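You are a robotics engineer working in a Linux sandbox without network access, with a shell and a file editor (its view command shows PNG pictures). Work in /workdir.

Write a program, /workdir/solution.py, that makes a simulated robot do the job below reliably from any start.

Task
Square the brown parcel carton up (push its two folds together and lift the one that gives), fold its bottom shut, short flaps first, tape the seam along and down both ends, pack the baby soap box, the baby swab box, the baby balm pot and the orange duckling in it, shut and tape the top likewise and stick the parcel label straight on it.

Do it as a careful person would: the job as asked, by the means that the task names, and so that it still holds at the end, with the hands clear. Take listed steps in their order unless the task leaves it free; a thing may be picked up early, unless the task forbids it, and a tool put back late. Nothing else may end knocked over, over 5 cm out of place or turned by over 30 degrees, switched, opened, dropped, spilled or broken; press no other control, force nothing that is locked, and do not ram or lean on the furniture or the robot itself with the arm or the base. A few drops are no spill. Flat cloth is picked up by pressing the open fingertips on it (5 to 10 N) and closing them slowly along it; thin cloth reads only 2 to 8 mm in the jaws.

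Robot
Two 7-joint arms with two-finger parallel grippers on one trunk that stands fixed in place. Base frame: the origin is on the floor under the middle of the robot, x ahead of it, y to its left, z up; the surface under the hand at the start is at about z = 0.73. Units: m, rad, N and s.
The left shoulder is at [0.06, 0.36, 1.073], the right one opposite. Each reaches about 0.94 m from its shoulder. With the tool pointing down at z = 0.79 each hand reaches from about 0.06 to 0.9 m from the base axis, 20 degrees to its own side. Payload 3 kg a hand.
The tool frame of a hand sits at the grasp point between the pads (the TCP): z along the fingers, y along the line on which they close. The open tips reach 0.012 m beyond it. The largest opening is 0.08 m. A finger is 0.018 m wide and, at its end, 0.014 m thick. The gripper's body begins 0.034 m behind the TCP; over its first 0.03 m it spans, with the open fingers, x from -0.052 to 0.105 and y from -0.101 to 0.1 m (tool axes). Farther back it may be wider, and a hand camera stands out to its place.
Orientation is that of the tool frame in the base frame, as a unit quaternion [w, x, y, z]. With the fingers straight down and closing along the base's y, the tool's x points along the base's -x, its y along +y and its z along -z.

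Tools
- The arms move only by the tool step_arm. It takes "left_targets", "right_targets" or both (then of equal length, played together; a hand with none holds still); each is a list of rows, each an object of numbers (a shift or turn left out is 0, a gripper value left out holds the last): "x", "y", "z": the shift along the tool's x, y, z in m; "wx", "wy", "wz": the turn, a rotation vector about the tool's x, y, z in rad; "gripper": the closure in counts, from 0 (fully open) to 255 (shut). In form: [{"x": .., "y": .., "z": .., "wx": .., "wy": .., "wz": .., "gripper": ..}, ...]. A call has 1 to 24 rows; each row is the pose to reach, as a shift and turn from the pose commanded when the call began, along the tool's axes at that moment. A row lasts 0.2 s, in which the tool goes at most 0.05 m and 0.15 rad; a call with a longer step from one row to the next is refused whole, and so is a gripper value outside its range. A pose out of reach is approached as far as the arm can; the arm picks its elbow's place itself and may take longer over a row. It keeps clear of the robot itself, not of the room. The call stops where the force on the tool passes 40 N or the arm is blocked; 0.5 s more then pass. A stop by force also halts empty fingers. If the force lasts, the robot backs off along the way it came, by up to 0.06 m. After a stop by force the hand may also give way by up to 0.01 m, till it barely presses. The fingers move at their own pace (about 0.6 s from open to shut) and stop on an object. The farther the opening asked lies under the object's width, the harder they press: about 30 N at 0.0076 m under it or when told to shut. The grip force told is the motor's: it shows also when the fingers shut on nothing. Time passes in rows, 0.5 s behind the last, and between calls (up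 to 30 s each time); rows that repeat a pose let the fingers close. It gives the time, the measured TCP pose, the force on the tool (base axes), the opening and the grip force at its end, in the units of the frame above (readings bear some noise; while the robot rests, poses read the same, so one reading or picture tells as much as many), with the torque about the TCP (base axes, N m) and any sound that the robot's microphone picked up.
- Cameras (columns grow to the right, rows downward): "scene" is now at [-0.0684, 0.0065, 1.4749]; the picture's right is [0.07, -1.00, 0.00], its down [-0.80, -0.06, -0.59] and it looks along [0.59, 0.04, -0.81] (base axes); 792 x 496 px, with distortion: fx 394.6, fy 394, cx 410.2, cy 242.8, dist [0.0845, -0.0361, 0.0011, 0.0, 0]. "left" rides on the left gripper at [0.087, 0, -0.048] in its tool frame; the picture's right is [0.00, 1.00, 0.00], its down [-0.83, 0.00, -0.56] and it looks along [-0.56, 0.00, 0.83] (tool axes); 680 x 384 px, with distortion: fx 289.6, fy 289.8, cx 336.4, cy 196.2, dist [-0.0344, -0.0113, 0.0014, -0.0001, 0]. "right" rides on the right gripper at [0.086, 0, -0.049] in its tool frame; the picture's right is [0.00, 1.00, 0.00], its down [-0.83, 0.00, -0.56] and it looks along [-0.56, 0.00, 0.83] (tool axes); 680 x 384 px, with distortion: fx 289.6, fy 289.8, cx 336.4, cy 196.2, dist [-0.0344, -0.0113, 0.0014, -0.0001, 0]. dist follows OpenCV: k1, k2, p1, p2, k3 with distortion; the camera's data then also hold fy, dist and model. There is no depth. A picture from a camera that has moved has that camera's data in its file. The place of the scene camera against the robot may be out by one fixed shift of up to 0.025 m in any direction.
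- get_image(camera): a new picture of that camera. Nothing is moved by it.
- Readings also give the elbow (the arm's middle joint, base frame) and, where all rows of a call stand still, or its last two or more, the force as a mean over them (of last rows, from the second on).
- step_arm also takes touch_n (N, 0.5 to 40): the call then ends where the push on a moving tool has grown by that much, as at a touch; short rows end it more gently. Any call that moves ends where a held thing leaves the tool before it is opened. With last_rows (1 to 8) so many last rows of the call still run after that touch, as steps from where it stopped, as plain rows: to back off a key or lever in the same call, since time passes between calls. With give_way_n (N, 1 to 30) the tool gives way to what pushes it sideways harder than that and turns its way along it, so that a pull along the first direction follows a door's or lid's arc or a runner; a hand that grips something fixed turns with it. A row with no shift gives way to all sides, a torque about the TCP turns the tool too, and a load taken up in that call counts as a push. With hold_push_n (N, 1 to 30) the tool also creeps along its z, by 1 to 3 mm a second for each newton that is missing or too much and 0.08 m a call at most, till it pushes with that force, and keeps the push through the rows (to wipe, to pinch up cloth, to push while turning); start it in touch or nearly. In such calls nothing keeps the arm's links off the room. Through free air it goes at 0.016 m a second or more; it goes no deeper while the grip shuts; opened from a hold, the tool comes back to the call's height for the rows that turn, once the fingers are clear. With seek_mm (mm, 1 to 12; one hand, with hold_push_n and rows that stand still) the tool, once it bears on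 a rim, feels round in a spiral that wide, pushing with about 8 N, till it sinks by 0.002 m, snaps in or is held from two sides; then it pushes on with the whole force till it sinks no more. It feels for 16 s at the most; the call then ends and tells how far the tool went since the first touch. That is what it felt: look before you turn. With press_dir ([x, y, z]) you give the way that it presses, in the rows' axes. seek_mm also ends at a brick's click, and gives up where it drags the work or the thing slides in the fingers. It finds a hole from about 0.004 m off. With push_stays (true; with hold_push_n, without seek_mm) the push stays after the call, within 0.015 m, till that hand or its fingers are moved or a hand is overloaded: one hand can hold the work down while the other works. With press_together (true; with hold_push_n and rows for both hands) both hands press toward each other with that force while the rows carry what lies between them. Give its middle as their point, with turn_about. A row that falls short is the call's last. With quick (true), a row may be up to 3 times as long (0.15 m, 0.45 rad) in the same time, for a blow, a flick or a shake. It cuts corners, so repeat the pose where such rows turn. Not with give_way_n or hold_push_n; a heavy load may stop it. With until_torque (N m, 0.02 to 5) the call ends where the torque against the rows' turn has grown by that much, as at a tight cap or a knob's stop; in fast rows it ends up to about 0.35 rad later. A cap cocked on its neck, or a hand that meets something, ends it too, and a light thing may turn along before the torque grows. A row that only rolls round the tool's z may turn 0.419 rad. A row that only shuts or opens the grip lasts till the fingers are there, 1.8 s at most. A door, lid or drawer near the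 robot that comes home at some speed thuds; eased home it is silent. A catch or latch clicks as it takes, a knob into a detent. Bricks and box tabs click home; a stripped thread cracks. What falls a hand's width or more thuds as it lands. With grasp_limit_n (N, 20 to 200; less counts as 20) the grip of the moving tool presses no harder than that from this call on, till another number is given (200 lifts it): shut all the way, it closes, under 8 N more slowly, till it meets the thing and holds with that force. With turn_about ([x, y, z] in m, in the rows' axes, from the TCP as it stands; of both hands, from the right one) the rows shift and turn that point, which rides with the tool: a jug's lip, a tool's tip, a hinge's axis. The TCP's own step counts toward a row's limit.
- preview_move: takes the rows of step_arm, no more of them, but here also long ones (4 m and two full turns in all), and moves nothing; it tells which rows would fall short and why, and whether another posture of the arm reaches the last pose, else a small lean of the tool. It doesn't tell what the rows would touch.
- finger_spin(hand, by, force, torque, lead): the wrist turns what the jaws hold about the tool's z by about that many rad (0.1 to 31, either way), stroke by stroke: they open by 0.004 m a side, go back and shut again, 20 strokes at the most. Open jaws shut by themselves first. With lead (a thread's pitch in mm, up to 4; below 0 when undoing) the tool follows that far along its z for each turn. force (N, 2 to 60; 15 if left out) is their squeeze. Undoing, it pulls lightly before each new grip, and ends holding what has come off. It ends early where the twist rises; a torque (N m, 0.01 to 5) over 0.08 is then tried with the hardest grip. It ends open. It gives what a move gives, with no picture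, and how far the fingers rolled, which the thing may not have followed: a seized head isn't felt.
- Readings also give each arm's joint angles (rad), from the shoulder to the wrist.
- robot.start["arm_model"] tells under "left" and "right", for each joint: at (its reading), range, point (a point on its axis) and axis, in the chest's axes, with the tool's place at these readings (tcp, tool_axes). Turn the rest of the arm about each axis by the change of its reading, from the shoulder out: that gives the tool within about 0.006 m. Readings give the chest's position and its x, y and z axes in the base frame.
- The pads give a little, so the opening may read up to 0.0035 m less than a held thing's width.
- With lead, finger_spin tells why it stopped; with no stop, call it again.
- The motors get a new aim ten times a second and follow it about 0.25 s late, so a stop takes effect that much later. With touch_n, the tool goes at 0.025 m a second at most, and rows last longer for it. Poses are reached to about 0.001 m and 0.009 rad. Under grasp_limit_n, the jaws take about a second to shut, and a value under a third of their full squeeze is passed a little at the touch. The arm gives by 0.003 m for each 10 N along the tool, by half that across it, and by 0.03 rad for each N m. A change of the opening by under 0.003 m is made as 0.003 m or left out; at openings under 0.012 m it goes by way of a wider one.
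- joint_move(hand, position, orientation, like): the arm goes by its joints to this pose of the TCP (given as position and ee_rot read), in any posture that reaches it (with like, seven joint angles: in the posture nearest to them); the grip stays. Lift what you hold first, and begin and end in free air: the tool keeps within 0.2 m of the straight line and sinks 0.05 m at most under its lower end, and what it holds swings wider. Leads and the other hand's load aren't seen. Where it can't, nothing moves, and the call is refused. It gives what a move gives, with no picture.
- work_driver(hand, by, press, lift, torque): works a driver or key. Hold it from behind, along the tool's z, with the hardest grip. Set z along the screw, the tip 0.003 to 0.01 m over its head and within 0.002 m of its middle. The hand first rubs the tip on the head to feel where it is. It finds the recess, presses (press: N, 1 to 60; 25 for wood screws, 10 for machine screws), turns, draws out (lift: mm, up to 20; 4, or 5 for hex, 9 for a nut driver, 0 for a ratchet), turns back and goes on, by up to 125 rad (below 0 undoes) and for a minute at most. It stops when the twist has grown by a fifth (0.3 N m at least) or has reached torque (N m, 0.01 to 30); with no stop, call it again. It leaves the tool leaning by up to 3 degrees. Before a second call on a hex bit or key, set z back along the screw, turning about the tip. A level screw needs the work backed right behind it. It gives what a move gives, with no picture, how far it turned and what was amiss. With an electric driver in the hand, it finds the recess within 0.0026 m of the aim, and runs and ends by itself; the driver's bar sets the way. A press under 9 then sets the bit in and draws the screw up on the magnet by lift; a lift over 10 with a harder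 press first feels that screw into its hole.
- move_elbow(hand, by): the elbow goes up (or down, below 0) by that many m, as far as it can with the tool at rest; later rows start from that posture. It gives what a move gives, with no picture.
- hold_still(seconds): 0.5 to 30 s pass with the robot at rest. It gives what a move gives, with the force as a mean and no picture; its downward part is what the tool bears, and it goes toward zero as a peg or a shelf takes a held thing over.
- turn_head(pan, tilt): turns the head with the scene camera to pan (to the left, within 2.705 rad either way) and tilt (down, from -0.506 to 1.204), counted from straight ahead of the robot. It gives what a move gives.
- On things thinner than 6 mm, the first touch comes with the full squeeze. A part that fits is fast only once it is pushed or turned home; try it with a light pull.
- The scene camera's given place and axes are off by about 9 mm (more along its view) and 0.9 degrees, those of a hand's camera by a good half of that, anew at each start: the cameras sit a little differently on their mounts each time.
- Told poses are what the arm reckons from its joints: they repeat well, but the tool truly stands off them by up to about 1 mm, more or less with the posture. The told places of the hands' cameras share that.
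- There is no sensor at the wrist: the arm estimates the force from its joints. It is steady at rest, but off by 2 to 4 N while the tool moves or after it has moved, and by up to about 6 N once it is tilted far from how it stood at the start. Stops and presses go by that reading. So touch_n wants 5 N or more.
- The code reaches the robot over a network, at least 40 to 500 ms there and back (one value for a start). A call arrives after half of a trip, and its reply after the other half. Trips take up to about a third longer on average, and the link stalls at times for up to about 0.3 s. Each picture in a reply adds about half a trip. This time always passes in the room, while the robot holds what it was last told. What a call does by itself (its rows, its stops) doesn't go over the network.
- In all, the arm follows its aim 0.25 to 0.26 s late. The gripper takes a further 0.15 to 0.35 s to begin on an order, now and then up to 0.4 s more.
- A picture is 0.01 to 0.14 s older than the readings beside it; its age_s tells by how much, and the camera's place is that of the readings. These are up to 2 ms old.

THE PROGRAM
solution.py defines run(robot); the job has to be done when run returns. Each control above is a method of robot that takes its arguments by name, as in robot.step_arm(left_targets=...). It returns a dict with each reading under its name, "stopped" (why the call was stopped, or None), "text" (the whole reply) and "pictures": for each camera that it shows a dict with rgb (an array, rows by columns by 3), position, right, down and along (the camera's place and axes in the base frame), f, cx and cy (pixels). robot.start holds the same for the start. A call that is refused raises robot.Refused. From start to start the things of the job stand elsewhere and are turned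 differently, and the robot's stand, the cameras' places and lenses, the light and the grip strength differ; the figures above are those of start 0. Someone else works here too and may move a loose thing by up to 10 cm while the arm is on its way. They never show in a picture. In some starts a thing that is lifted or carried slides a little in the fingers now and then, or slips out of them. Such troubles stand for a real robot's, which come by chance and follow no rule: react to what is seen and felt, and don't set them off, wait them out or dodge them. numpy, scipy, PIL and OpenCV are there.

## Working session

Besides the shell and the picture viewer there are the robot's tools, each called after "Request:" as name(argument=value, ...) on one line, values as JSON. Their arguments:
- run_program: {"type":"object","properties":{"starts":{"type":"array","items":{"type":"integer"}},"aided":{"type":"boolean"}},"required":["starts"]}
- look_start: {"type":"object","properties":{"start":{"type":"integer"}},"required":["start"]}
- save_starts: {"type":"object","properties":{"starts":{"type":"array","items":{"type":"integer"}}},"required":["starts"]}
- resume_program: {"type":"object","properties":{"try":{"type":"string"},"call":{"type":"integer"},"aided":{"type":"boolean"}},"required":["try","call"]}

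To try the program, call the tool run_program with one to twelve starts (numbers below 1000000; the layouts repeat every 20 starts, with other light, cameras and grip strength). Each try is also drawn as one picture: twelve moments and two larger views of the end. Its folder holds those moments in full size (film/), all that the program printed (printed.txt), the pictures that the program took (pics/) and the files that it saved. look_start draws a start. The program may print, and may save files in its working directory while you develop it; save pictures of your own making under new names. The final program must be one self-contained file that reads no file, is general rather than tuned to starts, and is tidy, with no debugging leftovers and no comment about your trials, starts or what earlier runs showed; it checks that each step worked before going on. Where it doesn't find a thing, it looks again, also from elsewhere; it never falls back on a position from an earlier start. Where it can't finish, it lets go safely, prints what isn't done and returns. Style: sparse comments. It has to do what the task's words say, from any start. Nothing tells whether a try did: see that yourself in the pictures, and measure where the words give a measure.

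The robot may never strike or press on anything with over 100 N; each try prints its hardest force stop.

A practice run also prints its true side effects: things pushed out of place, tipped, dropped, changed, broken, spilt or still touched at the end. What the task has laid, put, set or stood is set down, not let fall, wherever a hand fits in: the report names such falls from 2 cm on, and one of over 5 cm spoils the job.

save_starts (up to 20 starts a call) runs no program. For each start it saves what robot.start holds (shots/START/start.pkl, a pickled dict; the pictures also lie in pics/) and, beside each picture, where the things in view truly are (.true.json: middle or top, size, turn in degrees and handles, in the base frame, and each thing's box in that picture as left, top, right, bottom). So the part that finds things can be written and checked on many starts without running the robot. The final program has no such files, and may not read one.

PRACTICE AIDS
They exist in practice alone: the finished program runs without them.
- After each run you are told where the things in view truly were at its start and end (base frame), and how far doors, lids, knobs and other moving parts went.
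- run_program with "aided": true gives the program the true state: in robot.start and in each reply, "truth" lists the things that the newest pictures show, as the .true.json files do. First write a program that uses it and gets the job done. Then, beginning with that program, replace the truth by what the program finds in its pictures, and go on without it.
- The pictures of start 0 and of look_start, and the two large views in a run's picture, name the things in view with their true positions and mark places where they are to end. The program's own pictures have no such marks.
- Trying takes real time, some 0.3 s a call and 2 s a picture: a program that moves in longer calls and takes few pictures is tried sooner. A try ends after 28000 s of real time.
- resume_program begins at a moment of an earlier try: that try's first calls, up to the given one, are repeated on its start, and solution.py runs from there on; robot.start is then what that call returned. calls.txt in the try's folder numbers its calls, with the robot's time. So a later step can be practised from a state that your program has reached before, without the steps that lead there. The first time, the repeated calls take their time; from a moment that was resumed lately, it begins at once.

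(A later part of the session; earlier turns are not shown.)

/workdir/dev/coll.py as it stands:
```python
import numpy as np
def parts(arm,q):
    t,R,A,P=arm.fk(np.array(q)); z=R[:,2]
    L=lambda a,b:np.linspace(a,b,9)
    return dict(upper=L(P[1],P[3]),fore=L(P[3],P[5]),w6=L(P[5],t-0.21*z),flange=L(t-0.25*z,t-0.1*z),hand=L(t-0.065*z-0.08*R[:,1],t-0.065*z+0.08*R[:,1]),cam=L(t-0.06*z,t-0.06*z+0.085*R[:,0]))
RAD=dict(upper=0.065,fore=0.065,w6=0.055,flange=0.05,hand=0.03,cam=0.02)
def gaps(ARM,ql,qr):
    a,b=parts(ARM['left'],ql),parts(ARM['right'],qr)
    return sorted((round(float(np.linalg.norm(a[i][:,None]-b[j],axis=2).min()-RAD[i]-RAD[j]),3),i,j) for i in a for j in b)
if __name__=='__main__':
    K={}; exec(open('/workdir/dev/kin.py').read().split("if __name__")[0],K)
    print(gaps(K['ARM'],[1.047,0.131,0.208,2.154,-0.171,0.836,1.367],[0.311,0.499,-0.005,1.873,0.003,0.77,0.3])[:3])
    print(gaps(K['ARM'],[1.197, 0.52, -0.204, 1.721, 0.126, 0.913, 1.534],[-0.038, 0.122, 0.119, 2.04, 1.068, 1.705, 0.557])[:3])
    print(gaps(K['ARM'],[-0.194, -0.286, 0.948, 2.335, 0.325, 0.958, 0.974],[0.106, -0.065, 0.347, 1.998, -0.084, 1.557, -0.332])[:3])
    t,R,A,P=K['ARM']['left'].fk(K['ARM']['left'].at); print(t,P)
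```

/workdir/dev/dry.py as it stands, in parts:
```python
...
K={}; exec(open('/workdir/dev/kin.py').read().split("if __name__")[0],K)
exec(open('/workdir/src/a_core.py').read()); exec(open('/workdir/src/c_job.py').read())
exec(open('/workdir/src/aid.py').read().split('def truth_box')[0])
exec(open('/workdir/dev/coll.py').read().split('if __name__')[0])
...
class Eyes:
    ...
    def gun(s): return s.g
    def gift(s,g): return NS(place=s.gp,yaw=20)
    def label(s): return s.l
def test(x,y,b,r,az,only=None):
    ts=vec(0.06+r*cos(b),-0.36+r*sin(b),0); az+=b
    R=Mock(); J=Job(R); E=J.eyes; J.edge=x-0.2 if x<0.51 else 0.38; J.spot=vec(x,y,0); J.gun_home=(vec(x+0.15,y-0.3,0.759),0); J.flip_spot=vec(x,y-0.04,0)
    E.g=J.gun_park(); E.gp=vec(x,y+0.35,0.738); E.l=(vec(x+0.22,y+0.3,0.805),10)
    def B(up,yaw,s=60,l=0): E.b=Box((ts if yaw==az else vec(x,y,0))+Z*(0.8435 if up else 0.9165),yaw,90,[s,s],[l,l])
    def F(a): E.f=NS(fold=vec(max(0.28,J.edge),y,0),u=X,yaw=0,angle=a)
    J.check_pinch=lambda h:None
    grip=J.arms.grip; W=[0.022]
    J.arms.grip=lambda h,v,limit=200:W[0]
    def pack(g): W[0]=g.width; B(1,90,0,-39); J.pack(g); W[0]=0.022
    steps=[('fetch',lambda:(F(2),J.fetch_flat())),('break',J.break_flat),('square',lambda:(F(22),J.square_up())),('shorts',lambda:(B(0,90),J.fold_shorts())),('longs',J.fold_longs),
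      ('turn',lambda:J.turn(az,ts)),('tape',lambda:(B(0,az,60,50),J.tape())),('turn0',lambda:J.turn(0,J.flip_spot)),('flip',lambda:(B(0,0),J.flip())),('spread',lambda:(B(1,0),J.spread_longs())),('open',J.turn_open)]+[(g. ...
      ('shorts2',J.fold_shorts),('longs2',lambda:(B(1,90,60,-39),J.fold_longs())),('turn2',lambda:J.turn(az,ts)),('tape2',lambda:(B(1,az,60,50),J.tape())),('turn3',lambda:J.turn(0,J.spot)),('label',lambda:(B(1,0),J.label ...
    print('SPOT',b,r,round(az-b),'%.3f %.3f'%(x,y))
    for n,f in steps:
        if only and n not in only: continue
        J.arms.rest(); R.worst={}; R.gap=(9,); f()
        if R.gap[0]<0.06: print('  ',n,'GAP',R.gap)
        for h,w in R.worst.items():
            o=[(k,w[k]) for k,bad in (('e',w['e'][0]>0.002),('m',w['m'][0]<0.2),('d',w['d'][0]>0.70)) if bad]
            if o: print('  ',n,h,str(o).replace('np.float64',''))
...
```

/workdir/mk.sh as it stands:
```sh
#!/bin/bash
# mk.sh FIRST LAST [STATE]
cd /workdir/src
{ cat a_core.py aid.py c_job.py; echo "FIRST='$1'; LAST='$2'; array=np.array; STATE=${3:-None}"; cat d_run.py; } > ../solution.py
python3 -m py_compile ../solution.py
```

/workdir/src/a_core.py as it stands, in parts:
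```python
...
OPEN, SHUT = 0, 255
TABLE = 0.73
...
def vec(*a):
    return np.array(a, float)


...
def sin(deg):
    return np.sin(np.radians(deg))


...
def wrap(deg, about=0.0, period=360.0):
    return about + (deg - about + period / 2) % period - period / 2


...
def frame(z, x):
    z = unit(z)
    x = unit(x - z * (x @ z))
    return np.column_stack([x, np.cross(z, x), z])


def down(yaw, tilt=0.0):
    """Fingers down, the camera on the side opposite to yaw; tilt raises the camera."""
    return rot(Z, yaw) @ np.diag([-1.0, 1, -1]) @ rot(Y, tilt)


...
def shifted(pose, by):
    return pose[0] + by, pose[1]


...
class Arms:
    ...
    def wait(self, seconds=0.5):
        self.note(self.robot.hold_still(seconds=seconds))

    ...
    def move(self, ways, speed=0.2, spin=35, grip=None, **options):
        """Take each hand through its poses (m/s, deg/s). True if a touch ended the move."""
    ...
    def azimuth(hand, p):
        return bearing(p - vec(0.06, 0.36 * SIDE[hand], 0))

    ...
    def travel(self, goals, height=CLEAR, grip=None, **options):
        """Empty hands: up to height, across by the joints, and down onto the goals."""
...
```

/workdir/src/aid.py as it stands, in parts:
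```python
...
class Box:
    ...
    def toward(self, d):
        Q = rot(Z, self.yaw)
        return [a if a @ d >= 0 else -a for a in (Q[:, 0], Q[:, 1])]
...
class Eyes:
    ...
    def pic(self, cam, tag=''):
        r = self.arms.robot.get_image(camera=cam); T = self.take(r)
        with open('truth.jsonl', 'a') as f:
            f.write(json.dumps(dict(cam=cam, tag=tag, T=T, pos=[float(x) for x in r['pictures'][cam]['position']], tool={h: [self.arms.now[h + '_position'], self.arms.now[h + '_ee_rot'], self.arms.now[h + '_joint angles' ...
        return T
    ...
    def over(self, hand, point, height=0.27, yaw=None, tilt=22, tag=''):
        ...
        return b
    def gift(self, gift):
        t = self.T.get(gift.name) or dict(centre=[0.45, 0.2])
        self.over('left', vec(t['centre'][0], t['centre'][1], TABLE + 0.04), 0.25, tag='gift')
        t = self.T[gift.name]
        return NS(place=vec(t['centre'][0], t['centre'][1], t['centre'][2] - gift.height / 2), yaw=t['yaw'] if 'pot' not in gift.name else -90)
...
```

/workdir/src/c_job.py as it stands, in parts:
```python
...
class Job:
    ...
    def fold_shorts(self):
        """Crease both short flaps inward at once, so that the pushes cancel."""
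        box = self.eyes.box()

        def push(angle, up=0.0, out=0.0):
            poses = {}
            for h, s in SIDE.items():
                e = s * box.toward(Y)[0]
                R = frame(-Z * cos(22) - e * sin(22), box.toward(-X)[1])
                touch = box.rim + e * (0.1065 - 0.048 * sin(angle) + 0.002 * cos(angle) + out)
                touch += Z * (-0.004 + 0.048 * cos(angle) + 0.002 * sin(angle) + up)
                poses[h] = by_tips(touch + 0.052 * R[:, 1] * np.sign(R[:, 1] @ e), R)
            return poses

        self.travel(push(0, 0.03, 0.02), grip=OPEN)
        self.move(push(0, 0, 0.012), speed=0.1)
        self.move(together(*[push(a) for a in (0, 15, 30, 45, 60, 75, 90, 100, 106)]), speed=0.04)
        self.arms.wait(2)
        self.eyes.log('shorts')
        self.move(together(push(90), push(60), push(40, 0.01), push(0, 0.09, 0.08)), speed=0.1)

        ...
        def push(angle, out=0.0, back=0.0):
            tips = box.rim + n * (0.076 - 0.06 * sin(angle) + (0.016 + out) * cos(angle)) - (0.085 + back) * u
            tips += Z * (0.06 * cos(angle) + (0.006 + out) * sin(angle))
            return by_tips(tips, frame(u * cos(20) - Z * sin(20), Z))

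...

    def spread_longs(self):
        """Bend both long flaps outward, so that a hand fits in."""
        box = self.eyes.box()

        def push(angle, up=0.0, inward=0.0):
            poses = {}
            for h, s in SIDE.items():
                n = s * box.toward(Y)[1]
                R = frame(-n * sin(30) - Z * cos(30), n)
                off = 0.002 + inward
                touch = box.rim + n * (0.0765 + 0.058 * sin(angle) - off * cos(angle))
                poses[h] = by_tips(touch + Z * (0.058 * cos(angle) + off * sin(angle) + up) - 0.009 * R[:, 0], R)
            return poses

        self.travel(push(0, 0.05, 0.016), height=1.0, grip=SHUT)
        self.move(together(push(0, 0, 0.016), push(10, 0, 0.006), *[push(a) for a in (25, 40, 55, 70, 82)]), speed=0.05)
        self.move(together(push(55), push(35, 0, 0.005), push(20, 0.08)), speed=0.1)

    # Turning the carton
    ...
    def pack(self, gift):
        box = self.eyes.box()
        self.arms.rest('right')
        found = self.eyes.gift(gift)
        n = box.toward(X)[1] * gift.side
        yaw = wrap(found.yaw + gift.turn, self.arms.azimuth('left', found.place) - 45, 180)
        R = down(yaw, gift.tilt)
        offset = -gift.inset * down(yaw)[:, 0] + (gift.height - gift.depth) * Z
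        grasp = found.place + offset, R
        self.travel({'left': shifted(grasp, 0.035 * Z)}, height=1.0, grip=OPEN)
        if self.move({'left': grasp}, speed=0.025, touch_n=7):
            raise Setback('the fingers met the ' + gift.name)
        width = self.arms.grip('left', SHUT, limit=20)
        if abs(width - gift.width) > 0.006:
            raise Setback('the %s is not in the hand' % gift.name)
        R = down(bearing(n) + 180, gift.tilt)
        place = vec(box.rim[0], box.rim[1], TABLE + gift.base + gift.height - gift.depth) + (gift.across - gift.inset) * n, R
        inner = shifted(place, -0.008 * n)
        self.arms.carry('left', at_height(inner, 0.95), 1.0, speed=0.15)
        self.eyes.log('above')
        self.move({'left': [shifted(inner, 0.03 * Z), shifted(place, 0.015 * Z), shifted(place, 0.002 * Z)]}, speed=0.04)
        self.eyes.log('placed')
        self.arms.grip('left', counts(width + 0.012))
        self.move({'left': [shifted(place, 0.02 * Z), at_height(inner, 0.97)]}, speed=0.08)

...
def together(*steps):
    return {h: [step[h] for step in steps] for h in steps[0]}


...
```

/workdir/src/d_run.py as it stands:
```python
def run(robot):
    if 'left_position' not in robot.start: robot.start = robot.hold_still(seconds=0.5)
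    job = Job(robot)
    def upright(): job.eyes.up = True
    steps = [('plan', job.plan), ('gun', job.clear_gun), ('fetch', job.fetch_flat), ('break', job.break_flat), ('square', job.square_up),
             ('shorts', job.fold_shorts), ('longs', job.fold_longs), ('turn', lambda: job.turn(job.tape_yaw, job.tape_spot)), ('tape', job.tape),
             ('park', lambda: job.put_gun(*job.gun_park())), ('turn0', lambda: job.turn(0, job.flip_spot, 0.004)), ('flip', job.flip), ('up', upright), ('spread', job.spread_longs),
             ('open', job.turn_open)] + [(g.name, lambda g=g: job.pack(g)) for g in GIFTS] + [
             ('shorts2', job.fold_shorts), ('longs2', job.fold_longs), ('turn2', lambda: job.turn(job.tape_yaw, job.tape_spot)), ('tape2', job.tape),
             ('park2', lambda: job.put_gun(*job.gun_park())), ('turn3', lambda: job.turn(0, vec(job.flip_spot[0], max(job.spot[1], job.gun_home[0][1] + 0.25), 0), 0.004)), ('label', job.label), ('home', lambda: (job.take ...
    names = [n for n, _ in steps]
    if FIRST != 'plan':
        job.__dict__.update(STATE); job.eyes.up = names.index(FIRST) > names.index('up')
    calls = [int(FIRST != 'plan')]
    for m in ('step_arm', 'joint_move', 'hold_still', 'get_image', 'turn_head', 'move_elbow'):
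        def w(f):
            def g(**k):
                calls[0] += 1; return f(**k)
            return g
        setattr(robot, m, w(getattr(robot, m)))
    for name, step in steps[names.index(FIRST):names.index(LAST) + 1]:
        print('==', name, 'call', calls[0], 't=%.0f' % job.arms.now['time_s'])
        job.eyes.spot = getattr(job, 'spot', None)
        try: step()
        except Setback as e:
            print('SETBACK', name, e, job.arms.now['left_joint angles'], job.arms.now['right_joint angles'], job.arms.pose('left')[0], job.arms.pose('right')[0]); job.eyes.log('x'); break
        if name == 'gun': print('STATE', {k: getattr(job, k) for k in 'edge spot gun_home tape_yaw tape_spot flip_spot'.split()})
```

Request:
resume_program(try="067_start19", call=128, aided=true)

```text
start 19: the program ran to its end; ended at 632 s after 152 calls; force stops 0; side effects: pc swabs is still touched; pc carton left top is still touched; pc carton back top is still touched; picture: runs/070_start19/film.png
truly, at the start (base frame, m): brown parcel carton middle [0.496, -0.112, 0.732], turned 0.0 degrees; baby soap box middle [0.394, 0.339, 0.754], turned 5.0 degrees; brown parcel carton inside top [0.496, -0.162, 0.808], turned 0.0 degrees; baby swab box middle [0.516, 0.272, 0.759], turned 15.0 degrees; baby balm pot middle [0.411, 0.252, 0.758], turned -79.0 degrees; orange duckling middle [0.5, 0.359, 0.761], turned -149.0 degrees; parcel label middle [0.673, 0.147, 0.805], turned -67.0 degrees; brown parcel carton left bottom flap middle [0.466, -0.202, 0.738], turned to 0.0 degrees (shut 90.0, open 0.0); brown parcel carton left wall middle [0.465, -0.112, 0.738], turned to 2.0 degrees (shut 90.0, open 0.0); brown parcel carton front bottom flap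 middle [0.496, -0.206, 0.732], turned to 0.0 degrees (shut 90.0, open 0.0); brown parcel carton back bottom flap middle [0.646, -0.206, 0.741], turned to 0.0 degrees (shut 90.0, open 0.0); brown parcel carton back wall middle [0.645, -0.112, 0.741], turned to 178.0 degrees (shut 90.0, open 0.0); brown parcel carton left top flap middle [0.465, -0.022, 0.738], turned to 0.0 degrees (shut 90.0, open 0.0); gift board middle [0.457, 0.307, 0.734], turned -79.0 degrees; brown parcel carton front top flap middle [0.495, -0.018, 0.732], turned to 0.0 degrees (shut 90.0, open 0.0); blue tape gun middle [0.467, -0.401, 0.759], turned -7.0 degrees
truly, at the end (base frame, m): brown parcel carton middle [0.536, -0.163, 0.787], turned -91.0 degrees; baby soap box middle [0.433, -0.161, 0.75], turned -1.0 degrees; brown parcel carton inside top [0.46, -0.161, 0.738], turned -91.0 degrees; baby swab box middle [0.504, -0.167, 0.777], turned -91.0 degrees; baby balm pot middle [0.411, 0.252, 0.758], turned -79.0 degrees; orange duckling middle [0.5, 0.359, 0.761], turned -149.0 degrees; parcel label middle [0.673, 0.147, 0.805], turned -67.0 degrees; brown parcel carton right bottom flap middle [0.458, -0.23, 0.736], turned to 89.8 degrees (shut 90.0, open 0.0); brown parcel carton front top flap middle [0.56, -0.163, 0.873], turned to -38.7 degrees (shut 90.0, open 0.0); brown parcel carton left bottom flap middle [0.461, -0.093, 0.736], turned to 89.8 degrees (shut 90.0, open 0.0); brown parcel carton right wall middle [0.457, -0.268, 0.787], turned to 89.7 degrees (shut 90.0, open 0.0); brown parcel carton back wall middle [0.383, -0.16, 0.787], turned to 90.3 degrees (shut 90.0, open 0.0); brown parcel carton left wall middle [0.462, -0.054, 0.787], turned to 89.7 degrees (shut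 90.0, open 0.0); brown parcel carton right top flap middle [0.457, -0.268, 0.877], turned to -0.1 degrees (shut 90.0, open 0.0); brown parcel carton left top flap middle [0.462, -0.054, 0.877], turned to 0.1 degrees (shut 90.0, open 0.0); brown parcel carton back top flap middle [0.356, -0.159, 0.871], turned to -43.5 degrees (shut 90.0, open 0.0)
truly, parts that move: brown parcel carton left bottom flap turns from 90 (shut) to 0 (open) degrees: 0 at the start, 0 to 90 on the way, 89.8 at the end; brown parcel carton left wall turns from 90 (shut) to 0 (open) degrees: 2 at the start, 2 to 89.7 on the way, 89.7 at the end; brown parcel carton front bottom flap turns from 90 (shut) to 0 (open) degrees: 0 at the start, 0 to 90.3 on the way, 90.1 at the end; brown parcel carton back bottom flap turns from 90 (shut) to 0 (open) degrees: 0 at the start, 0 to 90.3 on the way, 90.1 at the end; brown parcel carton back wall turns from 90 (shut) to 0 (open) degrees: 178 at the start, 90.3 to 178 on the way, 90.3 at the end; brown parcel carton left top flap turns from 90 (shut) to 0 (open) degrees: 0 at the start, -1.3 to 0.1 on the way, 0.1 at the end; brown parcel carton front top flap turns from 90 (shut) to 0 (open) degrees: 0 at the start, -79.4 to 1.1 on the way, -38.7 at the end; brown parcel carton right bottom flap turns from 90 (shut) to 0 (open) degrees: 87 at the start, 87 to 90 on the way, 89.8 at the end
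, -2.3, 11.7] 0.08 R [2.3, 2.1, 9.4] 0.0221 heard: rip, rip 
  top 0.9181   (-146.0, 90)  L [-0.3, -1.7, 11.6] 0.08 R [1.8, 1.8, 11.0] 0.0221 heard: rip, rip 
  (-0.132, -0.018, 55)   (-146.0, 90)  L [-1.1, -2.3, 11.3] 0.08 R [1.3, 2.3, 1.5] 0.0221  
  (-0.119, -0.028, 55)   (-146.0, 90)  L [-1.2, -2.0, 11.4] 0.08 R [-3.0, -0.5, 3.9] 0.0221 heard: rip 
  (-0.118, -0.054, 55)   (-146.0, 90)  L [-1.1, -2.1, 11.4] 0.08 R [-1.9, -1.1, 4.4] 0.0221 heard: rip 
  (-0.17, 0.04, 10)   (-146.0, 90)  L [-1.0, -1.7, 11.6] 0.08 R [0.3, 0.3, 0.4] 0.0221 heard: snap 
== park call 42 t=392
== turn0 call 46 t=404
  box [ 0.4717 -0.1662  0.9165] -146.0 90 wall 89.7 [89.9, 89.9] [90.2, 90.2] {}
  turned   (-180.0, 90) [0.452, -0.16, 0.911] L [1.9, 7.1, -2.6] 0.08 R [1.6, -10.6, 3.4] 0.08  
  box [ 0.4516 -0.16    0.9165] -180.0 90 wall 89.7 [89.9, 89.9] [90.2, 90.2] {}
== flip call 71 t=452
  box [ 0.4796 -0.159   0.9165] -180.0 90 wall 89.7 [89.9, 89.9] [90.2, 90.2] {}
  clamp   (-180.0, 90) [0.481, -0.159, 0.911] L [1.9, 12.8, -2.0] 0.08 R [2.1, -10.6, 5.6] 0.08  
  over   (0.0, 90)  L [-0.8, 13.0, -3.4] 0.08 R [1.9, -11.0, 5.7] 0.08  
  down   (0.0, 90)  L [-1.1, 14.4, 7.2] 0.08 R [-0.4, -12.3, 16.9] 0.08  
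== up call 89 t=499
== spread call 89 t=499
  box [ 0.4814 -0.16    0.8435] 0.0 90 wall 89.7 [-1.3, 0.9] [0.8, 0.3] {}
== open call 98 t=518
  box [ 0.4814 -0.16    0.8435] 0.0 90 wall 89.7 [-1.3, 0.9] [-39.1, -38.9] {}
== baby soap box call 113 t=547
  box [ 0.46   -0.1604  0.8435] -90.0 90 wall 89.7 [-1.3, -0.1] [-39.0, -38.8] {}
  above  batf=-39 ftf=-39 (-90.0, 90) [0.46, -0.16, 0.738] L [1.0, -1.8, -1.1] 0.0518 R [0.3, -0.4, -0.4] 0.0794  
  placed  batf=-39 (-90.0, 90) [0.459, -0.16, 0.738] L [0.7, -1.5, -3.3] 0.0518 R [0.5, -0.1, -0.3] 0.0794  
== baby swab box call 134 t=590
  box [ 0.459  -0.1604  0.8435] -90.0 90 wall 89.7 [-1.3, -0.1] [-39.0, -38.7] {'baby soap box': ([0.432, -0.16, 0.75], 0)}
  above  batf=-39 ftf=-39 (-90.0, 90) [0.459, -0.16, 0.738] L [1.2, -1.8, -3.4] 0.0726 R [0.7, -2.0, 0.1] 0.0794  
SETBACK baby swab box stopped in row 23 (left hand): the arm was blocked (forearm on something outside); the commanded pose is now the measured one [0.702, 0.754, 0.227, 1.78, -1.223, 0.564, -1.258] [-0.604, -0.349, -0.019, 2.314, -0.007, 1.175, -0.616] [ 0.4952 -0.1666  0.7958] [ 0.4204 -0.6192  1.1202]
  x  ftf=-39 (-91.0, 90) [0.46, -0.161, 0.738] L [-0.2, -3.2, -2.5] 0.0726 R [1.7, -0.9, 0.8] 0.0794  ['the left forearm leant on something, up to 43 N']
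```

```bash
cd /workdir; cut -c1-200 $(ls -d runs/* | tail -1)/printed.txt | head -30
```

```text
== tape call 1 t=284
  box [ 0.4713 -0.1664  0.9165] -146.0 90 wall 89.4 [87.5, 87.0] [52.0, 44.9] {}
  gun [0.466, -0.61, 0.759] 0.0 0
  held   (-146.0, 90)  L [1.8, -2.9, 12.2] 0.0634 R [1.6, -2.2, -2.6] 0.0221  
  start   (-146.0, 90)  L [1.7, -3.4, 12.8] 0.0634 R [0.7, 1.4, 1.0] 0.0221  
  wall   (-146.0, 90)  L [0.6, -2.7, 13.6] 0.0634 R [5.6, 4.3, 2.0] 0.0224 heard: rip 
  corner   (-146.0, 90)  L [1.4, -2.6, 13.1] 0.0634 R [0.7, 2.0, 4.3] 0.0221 heard: rip, ripheard: rip 
  top 0.9172   (-146.0, 90)  L [-0.1, -1.9, 11.4] 0.08 R [2.7, 2.3, 11.4] 0.0221 heard: rip 
  top 0.9180   (-146.0, 90)  L [-0.4, -1.6, 11.6] 0.08 R [1.4, 2.2, 8.9] 0.0221 heard: rip 
  top 0.9180   (-146.0, 90)  L [-0.6, -2.3, 11.7] 0.08 R [2.3, 2.1, 9.4] 0.0221 heard: rip, rip 
  top 0.9181   (-146.0, 90)  L [-0.3, -1.7, 11.6] 0.08 R [1.8, 1.8, 11.0] 0.0221 heard: rip, rip 
  (-0.132, -0.018, 55)   (-146.0, 90)  L [-1.1, -2.3, 11.3] 0.08 R [1.3, 2.3, 1.5] 0.0221  
  (-0.119, -0.028, 55)   (-146.0, 90)  L [-1.2, -2.0, 11.4] 0.08 R [-3.0, -0.5, 3.9] 0.0221 heard: rip 
  (-0.118, -0.054, 55)   (-146.0, 90)  L [-1.1, -2.1, 11.4] 0.08 R [-1.9, -1.1, 4.4] 0.0221 heard: rip 
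  (-0.17, 0.04, 10)   (-146.0, 90)  L [-1.0, -1.7, 11.6] 0.08 R [0.3, 0.3, 0.4] 0.0221 heard: snap 
== park call 42 t=392
== turn0 call 46 t=404
  box [ 0.4717 -0.1662  0.9165] -146.0 90 wall 89.7 [89.9, 89.9] [90.2, 90.2] {}
  turned   (-180.0, 90) [0.452, -0.16, 0.911] L [1.9, 7.1, -2.6] 0.08 R [1.6, -10.6, 3.4] 0.08  
  box [ 0.4516 -0.16    0.9165] -180.0 90 wall 89.7 [89.9, 89.9] [90.2, 90.2] {}
== flip call 71 t=452
  box [ 0.4796 -0.159   0.9165] -180.0 90 wall 89.7 [89.9, 89.9] [90.2, 90.2] {}
  clamp   (-180.0, 90) [0.481, -0.159, 0.911] L [1.9, 12.8, -2.0] 0.08 R [2.1, -10.6, 5.6] 0.08  
  over   (0.0, 90)  L [-0.8, 13.0, -3.4] 0.08 R [1.9, -11.0, 5.7] 0.08  
  down   (0.0, 90)  L [-1.1, 14.4, 7.2] 0.08 R [-0.4, -12.3, 16.9] 0.08  
== up call 89 t=499
== spread call 89 t=499
  box [ 0.4814 -0.16    0.8435] 0.0 90 wall 89.7 [-1.3, 0.9] [0.8, 0.3] {}
== open call 98 t=518
  box [ 0.4814 -0.16    0.8435] 0.0 90 wall 89.7 [-1.3, 0.9] [-39.1, -38.9] {}
```

```bash
cd /workdir; python3 - <<'E'
s=open('src/c_job.py').read()
s=s.replace('''    def spread_longs(self):
        """Bend both long flaps outward, so that a hand fits in."""
        box = self.eyes.box()
''','''    def spread(self, ends):
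        """Bend the flaps on the left and the right outward, so that a hand fits in."""
        box = self.eyes.box()
        half, hinge = (0.1065, box.rim - 0.004 * Z) if ends else (0.0765, box.rim)
''').replace("n = s * box.toward(Y)[1]\n                R = frame(-n * sin(30)","n = s * box.toward(Y)[0 if ends else 1]\n                R = frame(-n * sin(30)").replace("touch = box.rim + n * (0.0765 + 0.058 * sin(angle) - off","touch = hinge + n * (half + 0.058 * sin(angle) - off")
s=s.replace("""(25, 40, 55, 70, 82)]), speed=0.05)
""","""(25, 40, 55, 70, 82)]), speed=0.05)
        self.arms.wait(2)
""")
s=s.replace("""        self.travel(push(0, 0.03, 0.02), grip=OPEN)
        self.move(push(0, 0, 0.012), speed=0.1)
        self.move(together(*[push(a) for a in (0, 15,""","""        out = 0.012 + 0.07 * sin(max(0, -min(box.shorts)))
        self.travel(push(0, 0.03, out + 0.01), height=box.rim[2] + 0.12, grip=OPEN)
        self.move(push(0, 0, out), speed=0.1)
        self.move(together(*[push(a) for a in (0, 15,""")
open('src/c_job.py','w').write(s)
s=open('src/d_run.py').read()
s=s.replace("('spread', job.spread_longs),","('spread', lambda: job.spread(False)),").replace("('open', job.turn_open)]","('open', job.turn_open), ('spread2', lambda: job.spread(True))]")
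open('src/d_run.py','w').write(s)
s=open('dev/dry.py').read()
s=s.replace("J.spread_longs()","J.spread(False)").replace("('open',J.turn_open)]","('open',J.turn_open),('spread2',lambda:(B(1,90),J.spread(True)))]")
open('dev/dry.py','w').write(s)
E
./mk.sh spread2 end "$(cat st19)"; sed -n '238,243p' runs/070_start19/calls.txt
```

```text
238 543.5 s step_arm
239 545.3 s step_arm
240 546.7 s step_arm
241 547.9 s step_arm
242 549.6 s joint_move
243 551.1 s step_arm
```

Request:
resume_program(try="070_start19", call=240, aided=true)

```text
start 19: the program ran to its end; ended at 691 s after 71 calls; force stops 0; side effects: none; picture: runs/071_start19/film.png
truly, at the start (base frame, m): brown parcel carton middle [0.496, -0.112, 0.732], turned 0.0 degrees; baby soap box middle [0.394, 0.339, 0.754], turned 5.0 degrees; brown parcel carton inside top [0.496, -0.162, 0.808], turned 0.0 degrees; baby swab box middle [0.516, 0.272, 0.759], turned 15.0 degrees; baby balm pot middle [0.411, 0.252, 0.758], turned -79.0 degrees; orange duckling middle [0.5, 0.359, 0.761], turned -149.0 degrees; parcel label middle [0.673, 0.147, 0.805], turned -67.0 degrees; brown parcel carton left bottom flap middle [0.466, -0.202, 0.738], turned to 0.0 degrees (shut 90.0, open 0.0); brown parcel carton left wall middle [0.465, -0.112, 0.738], turned to 2.0 degrees (shut 90.0, open 0.0); brown parcel carton front bottom flap middle [0.496, -0.206, 0.732], turned to 0.0 degrees (shut 90.0, open 0.0); brown parcel carton back bottom flap middle [0.646, -0.206, 0.741], turned to 0.0 degrees (shut 90.0, open 0.0); brown parcel carton back wall middle [0.645, -0.112, 0.741], turned to 178.0 degrees (shut 90.0, open 0.0); brown parcel carton left top flap middle [0.465, -0.022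, 0.738], turned to 0.0 degrees (shut 90.0, open 0.0); gift board middle [0.457, 0.307, 0.734], turned -79.0 degrees; brown parcel carton front top flap middle [0.495, -0.018, 0.732], turned to 0.0 degrees (shut 90.0, open 0.0); blue tape gun middle [0.467, -0.401, 0.759], turned -7.0 degrees
truly, at the end (base frame, m): brown parcel carton middle [0.535, -0.16, 0.787], turned -90.0 degrees; baby soap box middle [0.432, -0.16, 0.75], turned 0.0 degrees; brown parcel carton inside top [0.459, -0.16, 0.738], turned -90.0 degrees; baby swab box middle [0.504, -0.16, 0.758], turned -90.0 degrees; baby balm pot middle [0.489, 0.303, 0.758], turned -76.0 degrees; orange duckling middle [0.5, 0.359, 0.761], turned -149.0 degrees; parcel label middle [0.673, 0.147, 0.805], turned -67.0 degrees; gift board middle [0.457, 0.307, 0.734], turned -79.0 degrees; brown parcel carton left top flap middle [0.458, -0.027, 0.867], turned to -43.9 degrees (shut 90.0, open 0.0); label feeder middle [0.696, 0.158, 0.767], turned -67.0 degrees; brown parcel carton left wall middle [0.458, -0.053, 0.787], turned to 89.7 degrees (shut 90.0, open 0.0); brown parcel carton left bottom flap middle [0.459, -0.091, 0.736], turned to 89.8 degrees (shut 90.0, open 0.0); blue tape gun middle [0.467, -0.61, 0.759], turned 0.0 degrees; brown parcel carton back wall middle [0.382, -0.16, 0.787], turned to 90.3 degrees (shut 90.0, open 0.0); brown parcel carton right top flap middle [0.459, -0.294, 0.867], turned to -44.2 degrees (shut 90.0, open 0.0); brown parcel carton front bottom flap middle [0.497, -0.16, 0.732], turned to 90.1 degrees (shut 90.0, open 0.0)
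truly, parts that move: brown parcel carton left bottom flap turns from 90 (shut) to 0 (open) degrees: 0 at the start, 0 to 90 on the way, 89.8 at the end; brown parcel carton left wall turns from 90 (shut) to 0 (open) degrees: 2 at the start, 2 to 89.7 on the way, 89.7 at the end; brown parcel carton front bottom flap turns from 90 (shut) to 0 (open) degrees: 0 at the start, 0 to 90.3 on the way, 90.1 at the end; brown parcel carton back bottom flap turns from 90 (shut) to 0 (open) degrees: 0 at the start, 0 to 90.3 on the way, 90.1 at the end; brown parcel carton back wall turns from 90 (shut) to 0 (open) degrees: 178 at the start, 90.3 to 178 on the way, 90.3 at the end; brown parcel carton left top flap turns from 90 (shut) to 0 (open) degrees: 0 at the start, -80.4 to 0 on the way, -43.9 at the end; brown parcel carton front top flap turns from 90 (shut) to 0 (open) degrees: 0 at the start, -79.4 to 1.1 on the way, -38.6 at the end; brown parcel carton right bottom flap turns from 90 (shut) to 0 (open) degrees: 87 at the start, 87 to 90 on the way, 89.8 at the end
== spread2 call 1 t=547
  box [ 0.46   -0.1604  0.8435] -90.0 90 wall 89.7 [-1.3, -0.1] [-39.0, -38.8] {}
== baby soap box call 12 t=569
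  box [ 0.46   -0.1604  0.8435] -90.0 90 wall 89.7 [-44.0, -44.2] [-39.0, -38.8] {}
  above  batf=-39 ftf=-39 ltf=-44 rtf=-44 (-90.0, 90) [0.46, -0.16, 0.738] L [0.2, 0.3, -1.5] 0.0518 R [0.8, -2.1, -0.3] 0.08  
  placed  batf=-39 ftf=-39 (-90.0, 90) [0.459, -0.16, 0.738] L [1.4, 0.0, -2.2] 0.0518 R [0.3, -1.6, 0.0] 0.08  
== baby swab box call 35 t=617
  box [ 0.459  -0.1604  0.8435] -90.0 90 wall 89.7 [-43.9, -44.2] [-39.0, -38.6] {'baby soap box': ([0.433, -0.161, 0.75], 0)}
  above  batf=-39 ftf=-39 ltf=-44 rtf=-44 (-90.0, 90) [0.459, -0.16, 0.738] L [0.0, 0.3, -1.8] 0.0726 R [1.3, -1.3, 1.0] 0.08  
  placed  ftf=-39 rtf=-44 (-90.0, 90) [0.459, -0.16, 0.738] L [1.8, -1.4, -2.7] 0.0726 R [1.5, -1.1, 0.8] 0.08  
== baby balm pot call 56 t=661
  box [ 0.459  -0.1604  0.8435] -90.0 90 wall 89.7 [-43.9, -44.2] [-39.1, -38.6] {'baby soap box': ([0.432, -0.16, 0.75], 0), 'baby swab box': ([0.504, -0.16, 0.758], 0)}
SETBACK baby balm pot the baby balm pot is not in the hand [0.4, 0.293, -0.037, 2.625, -0.82, 0.531, -0.428] [-0.595, -0.346, -0.024, 2.311, -0.01, 1.18, -0.618] [0.4108 0.2522 0.7738] [ 0.4205 -0.6195  1.1201]
  x  ltf=-44 rtf=-44 (-90.0, 90) [0.459, -0.16, 0.738] L [-0.3, -2.4, 0.6] 0.0 R [0.4, -1.0, 1.0] 0.08
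```

```bash
cd /workdir; cut -c1-230 $(ls -d runs/* | tail -1)/printed.txt | head -40
```

```text
== spread2 call 1 t=547
  box [ 0.46   -0.1604  0.8435] -90.0 90 wall 89.7 [-1.3, -0.1] [-39.0, -38.8] {}
== baby soap box call 12 t=569
  box [ 0.46   -0.1604  0.8435] -90.0 90 wall 89.7 [-44.0, -44.2] [-39.0, -38.8] {}
  above  batf=-39 ftf=-39 ltf=-44 rtf=-44 (-90.0, 90) [0.46, -0.16, 0.738] L [0.2, 0.3, -1.5] 0.0518 R [0.8, -2.1, -0.3] 0.08  
  placed  batf=-39 ftf=-39 (-90.0, 90) [0.459, -0.16, 0.738] L [1.4, 0.0, -2.2] 0.0518 R [0.3, -1.6, 0.0] 0.08  
== baby swab box call 35 t=617
  box [ 0.459  -0.1604  0.8435] -90.0 90 wall 89.7 [-43.9, -44.2] [-39.0, -38.6] {'baby soap box': ([0.433, -0.161, 0.75], 0)}
  above  batf=-39 ftf=-39 ltf=-44 rtf=-44 (-90.0, 90) [0.459, -0.16, 0.738] L [0.0, 0.3, -1.8] 0.0726 R [1.3, -1.3, 1.0] 0.08  
  placed  ftf=-39 rtf=-44 (-90.0, 90) [0.459, -0.16, 0.738] L [1.8, -1.4, -2.7] 0.0726 R [1.5, -1.1, 0.8] 0.08  
== baby balm pot call 56 t=661
  box [ 0.459  -0.1604  0.8435] -90.0 90 wall 89.7 [-43.9, -44.2] [-39.1, -38.6] {'baby soap box': ([0.432, -0.16, 0.75], 0), 'baby swab box': ([0.504, -0.16, 0.758], 0)}
SETBACK baby balm pot the baby balm pot is not in the hand [0.4, 0.293, -0.037, 2.625, -0.82, 0.531, -0.428] [-0.595, -0.346, -0.024, 2.311, -0.01, 1.18, -0.618] [0.4108 0.2522 0.7738] [ 0.4205 -0.6195  1.1201]
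  x  ltf=-44 rtf=-44 (-90.0, 90) [0.459, -0.16, 0.738] L [-0.3, -2.4, 0.6] 0.0 R [0.4, -1.0, 1.0] 0.08  
```

```bash
cd /workdir; python3 - <<'E'
s=open('src/c_job.py').read()
a=s.index("        found = self.eyes.gift(gift)\n"); b=s.index("        if self.move({'left': grasp}, speed=0.025, touch_n=7):")
s=s[:a]+'''        n = box.toward(X)[1] * gift.side
        found = self.eyes.gift(gift)
        for _ in range(4):
            yaw = wrap(found.yaw + gift.turn, self.arms.azimuth('left', found.place) - 45, 180)
            grasp = found.place - gift.inset * down(yaw)[:, 0] + (gift.height - gift.depth) * Z, down(yaw, gift.tilt)
            self.travel({'left': shifted(grasp, 0.045 * Z)}, height=0.92, grip=OPEN)
            before, found = found, self.eyes.gift(gift, close=True)
            if np.linalg.norm(found.place - before.place) < 0.004:
                break
'''+s[b:]
open('src/c_job.py','w').write(s)
s=open('src/aid.py').read()
s=s.replace("""    def gift(self, gift):
        t = self.T.get(gift.name) or dict(centre=[0.45, 0.2])
        self.over('left', vec(t['centre'][0], t['centre'][1], TABLE + 0.04), 0.25, tag='gift')
""","""    def gift(self, gift, close=False):
        t = self.T.get(gift.name) or dict(centre=[0.45, 0.2])
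        if not close or gift.name not in self.pic('left', 'close'):
            self.over('left', vec(t['centre'][0], t['centre'][1], TABLE + 0.04), 0.25, tag='gift')
""")
open('src/aid.py','w').write(s)
s=open('dev/dry.py').read()
s=s.replace("def gift(s,g):","def gift(s,g,close=0):")
open('dev/dry.py','w').write(s)
E
./mk.sh "baby balm pot" end "$(cat st19)"; sed -n '294,297p' runs/071_start19/calls.txt
```

```text
294 657.6 s step_arm
295 661.0 s step_arm
296 662.4 s step_arm
297 665.5 s joint_move
```

Request:
resume_program(try="071_start19", call=295, aided=true)

```text
start 19: the program crashed; ended at 780 s after 60 calls; force stops 0; side effects: none; picture: runs/072_start19/film.png
truly, at the start (base frame, m): brown parcel carton middle [0.496, -0.112, 0.732], turned 0.0 degrees; baby soap box middle [0.394, 0.339, 0.754], turned 5.0 degrees; brown parcel carton inside top [0.496, -0.162, 0.808], turned 0.0 degrees; baby swab box middle [0.516, 0.272, 0.759], turned 15.0 degrees; baby balm pot middle [0.411, 0.252, 0.758], turned -79.0 degrees; orange duckling middle [0.5, 0.359, 0.761], turned -149.0 degrees; parcel label middle [0.673, 0.147, 0.805], turned -67.0 degrees; brown parcel carton left bottom flap middle [0.466, -0.202, 0.738], turned to 0.0 degrees (shut 90.0, open 0.0); brown parcel carton left wall middle [0.465, -0.112, 0.738], turned to 2.0 degrees (shut 90.0, open 0.0); brown parcel carton front bottom flap middle [0.496, -0.206, 0.732], turned to 0.0 degrees (shut 90.0, open 0.0); brown parcel carton back bottom flap middle [0.646, -0.206, 0.741], turned to 0.0 degrees (shut 90.0, open 0.0); brown parcel carton back wall middle [0.645, -0.112, 0.741], turned to 178.0 degrees (shut 90.0, open 0.0); brown parcel carton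 left top flap middle [0.465, -0.022, 0.738], turned to 0.0 degrees (shut 90.0, open 0.0); gift board middle [0.457, 0.307, 0.734], turned -79.0 degrees; brown parcel carton front top flap middle [0.495, -0.018, 0.732], turned to 0.0 degrees (shut 90.0, open 0.0); blue tape gun middle [0.467, -0.401, 0.759], turned -7.0 degrees
truly, at the end (base frame, m): brown parcel carton middle [0.535, -0.16, 0.787], turned -90.0 degrees; baby soap box middle [0.432, -0.16, 0.75], turned 0.0 degrees; baby swab box middle [0.504, -0.16, 0.758], turned -90.0 degrees; baby balm pot middle [0.432, -0.161, 0.786], turned 14.0 degrees; orange duckling middle [0.5, -0.161, 0.802], turned 0.0 degrees; parcel label middle [0.673, 0.147, 0.805], turned -67.0 degrees; blue tape gun middle [0.467, -0.61, 0.759], turned 0.0 degrees; brown parcel carton right top flap middle [0.459, -0.294, 0.867], turned to -44.2 degrees (shut 90.0, open 0.0); gift board middle [0.457, 0.307, 0.734], turned -79.0 degrees
truly, parts that move: brown parcel carton left bottom flap turns from 90 (shut) to 0 (open) degrees: 0 at the start, 0 to 89.8 on the way, 89.8 at the end; brown parcel carton left wall turns from 90 (shut) to 0 (open) degrees: 2 at the start, 2 to 89.7 on the way, 89.7 at the end; brown parcel carton front bottom flap turns from 90 (shut) to 0 (open) degrees: 0 at the start, 0 to 90.1 on the way, 90.1 at the end; brown parcel carton back bottom flap turns from 90 (shut) to 0 (open) degrees: 0 at the start, 0 to 90.1 on the way, 90.1 at the end; brown parcel carton back wall turns from 90 (shut) to 0 (open) degrees: 178 at the start, 90.3 to 178 on the way, 90.3 at the end; brown parcel carton left top flap turns from 90 (shut) to 0 (open) degrees: 0 at the start, -80.4 to 0 on the way,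 -43.9 at the end; brown parcel carton front top flap turns from 90 (shut) to 0 (open) degrees: 0 at the start, -38.8 to 0 on the way, -38.6 at the end; brown parcel carton right top flap turns from 90 (shut) to 0 (open) degrees: -0.1 at the start, -81 to -0.1 on the way, -44.2 at the end
== baby balm pot call 1 t=661
  box [ 0.459  -0.1604  0.8435] -90.0 90 wall 89.7 [-43.9, -44.2] [-39.1, -38.6] {'baby soap box': ([0.432, -0.16, 0.75], 0), 'baby swab box': ([0.504, -0.16, 0.758], 0)}
  above  batf=-39 ftf=-39 ltf=-44 rtf=-44 (-90.0, 90) [0.459, -0.16, 0.738] L [0.8, -0.2, -2.1] 0.0499 R [0.7, -1.9, 0.6] 0.08  
  placed  batf=-39 ftf=-39 (-90.0, 90) [0.459, -0.16, 0.738] L [1.5, 0.1, -2.0] 0.0499 R [1.2, -2.2, 0.2] 0.08  
== orange duckling call 30 t=716
  box [ 0.459  -0.1604  0.8435] -90.0 90 wall 89.7 [-43.9, -44.2] [-39.1, -38.6] {'baby soap box': ([0.432, -0.16, 0.75], 0), 'baby swab box': ([0.504, -0.16, 0.758], 0), 'baby balm pot': ([0.432, -0.161, 0.786], 0)}
  above  batf=-39 ftf=-39 ltf=-44 rtf=-44 (-90.0, 90)  L [0.3, -3.3, -3.1] 0.0381 R [0.5, -1.6, 0.3] 0.08  
  placed  ftf=-39 ltf=-44 rtf=-44 (-90.0, 90)  L [0.8, -2.1, -1.5] 0.0381 R [0.8, -1.2, -0.3] 0.08  
== shorts2 call 52 t=766
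Traceback (most recent call last):
  File "solution.py", line 795, in run
    try: step()
         ~~~~^^
  File "solution.py", line 466, in fold_shorts
    box = self.eyes.box()
  File "solution.py", line 300, in box
    c = T['c']; i = T['c inside']
                    ~^^^^^^^^^^^^
KeyError: 'c inside'
```

```bash
cd /workdir; cut -c1-200 $(ls -d runs/* | tail -1)/printed.txt | head -30
```

```text
== baby balm pot call 1 t=661
  box [ 0.459  -0.1604  0.8435] -90.0 90 wall 89.7 [-43.9, -44.2] [-39.1, -38.6] {'baby soap box': ([0.432, -0.16, 0.75], 0), 'baby swab box': ([0.504, -0.16, 0.758], 0)}
  above  batf=-39 ftf=-39 ltf=-44 rtf=-44 (-90.0, 90) [0.459, -0.16, 0.738] L [0.8, -0.2, -2.1] 0.0499 R [0.7, -1.9, 0.6] 0.08  
  placed  batf=-39 ftf=-39 (-90.0, 90) [0.459, -0.16, 0.738] L [1.5, 0.1, -2.0] 0.0499 R [1.2, -2.2, 0.2] 0.08  
== orange duckling call 30 t=716
  box [ 0.459  -0.1604  0.8435] -90.0 90 wall 89.7 [-43.9, -44.2] [-39.1, -38.6] {'baby soap box': ([0.432, -0.16, 0.75], 0), 'baby swab box': ([0.504, -0.16, 0.758], 0), 'baby balm pot': ([0.432, -0.
  above  batf=-39 ftf=-39 ltf=-44 rtf=-44 (-90.0, 90)  L [0.3, -3.3, -3.1] 0.0381 R [0.5, -1.6, 0.3] 0.08  
  placed  ftf=-39 ltf=-44 rtf=-44 (-90.0, 90)  L [0.8, -2.1, -1.5] 0.0381 R [0.8, -1.2, -0.3] 0.08  
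== shorts2 call 52 t=766
Traceback (most recent call last):
  File "solution.py", line 795, in run
    try: step()
         ~~~~^^
  File "solution.py", line 466, in fold_shorts
    box = self.eyes.box()
  File "solution.py", line 300, in box
    c = T['c']; i = T['c inside']
                    ~^^^^^^^^^^^^
KeyError: 'c inside'
```

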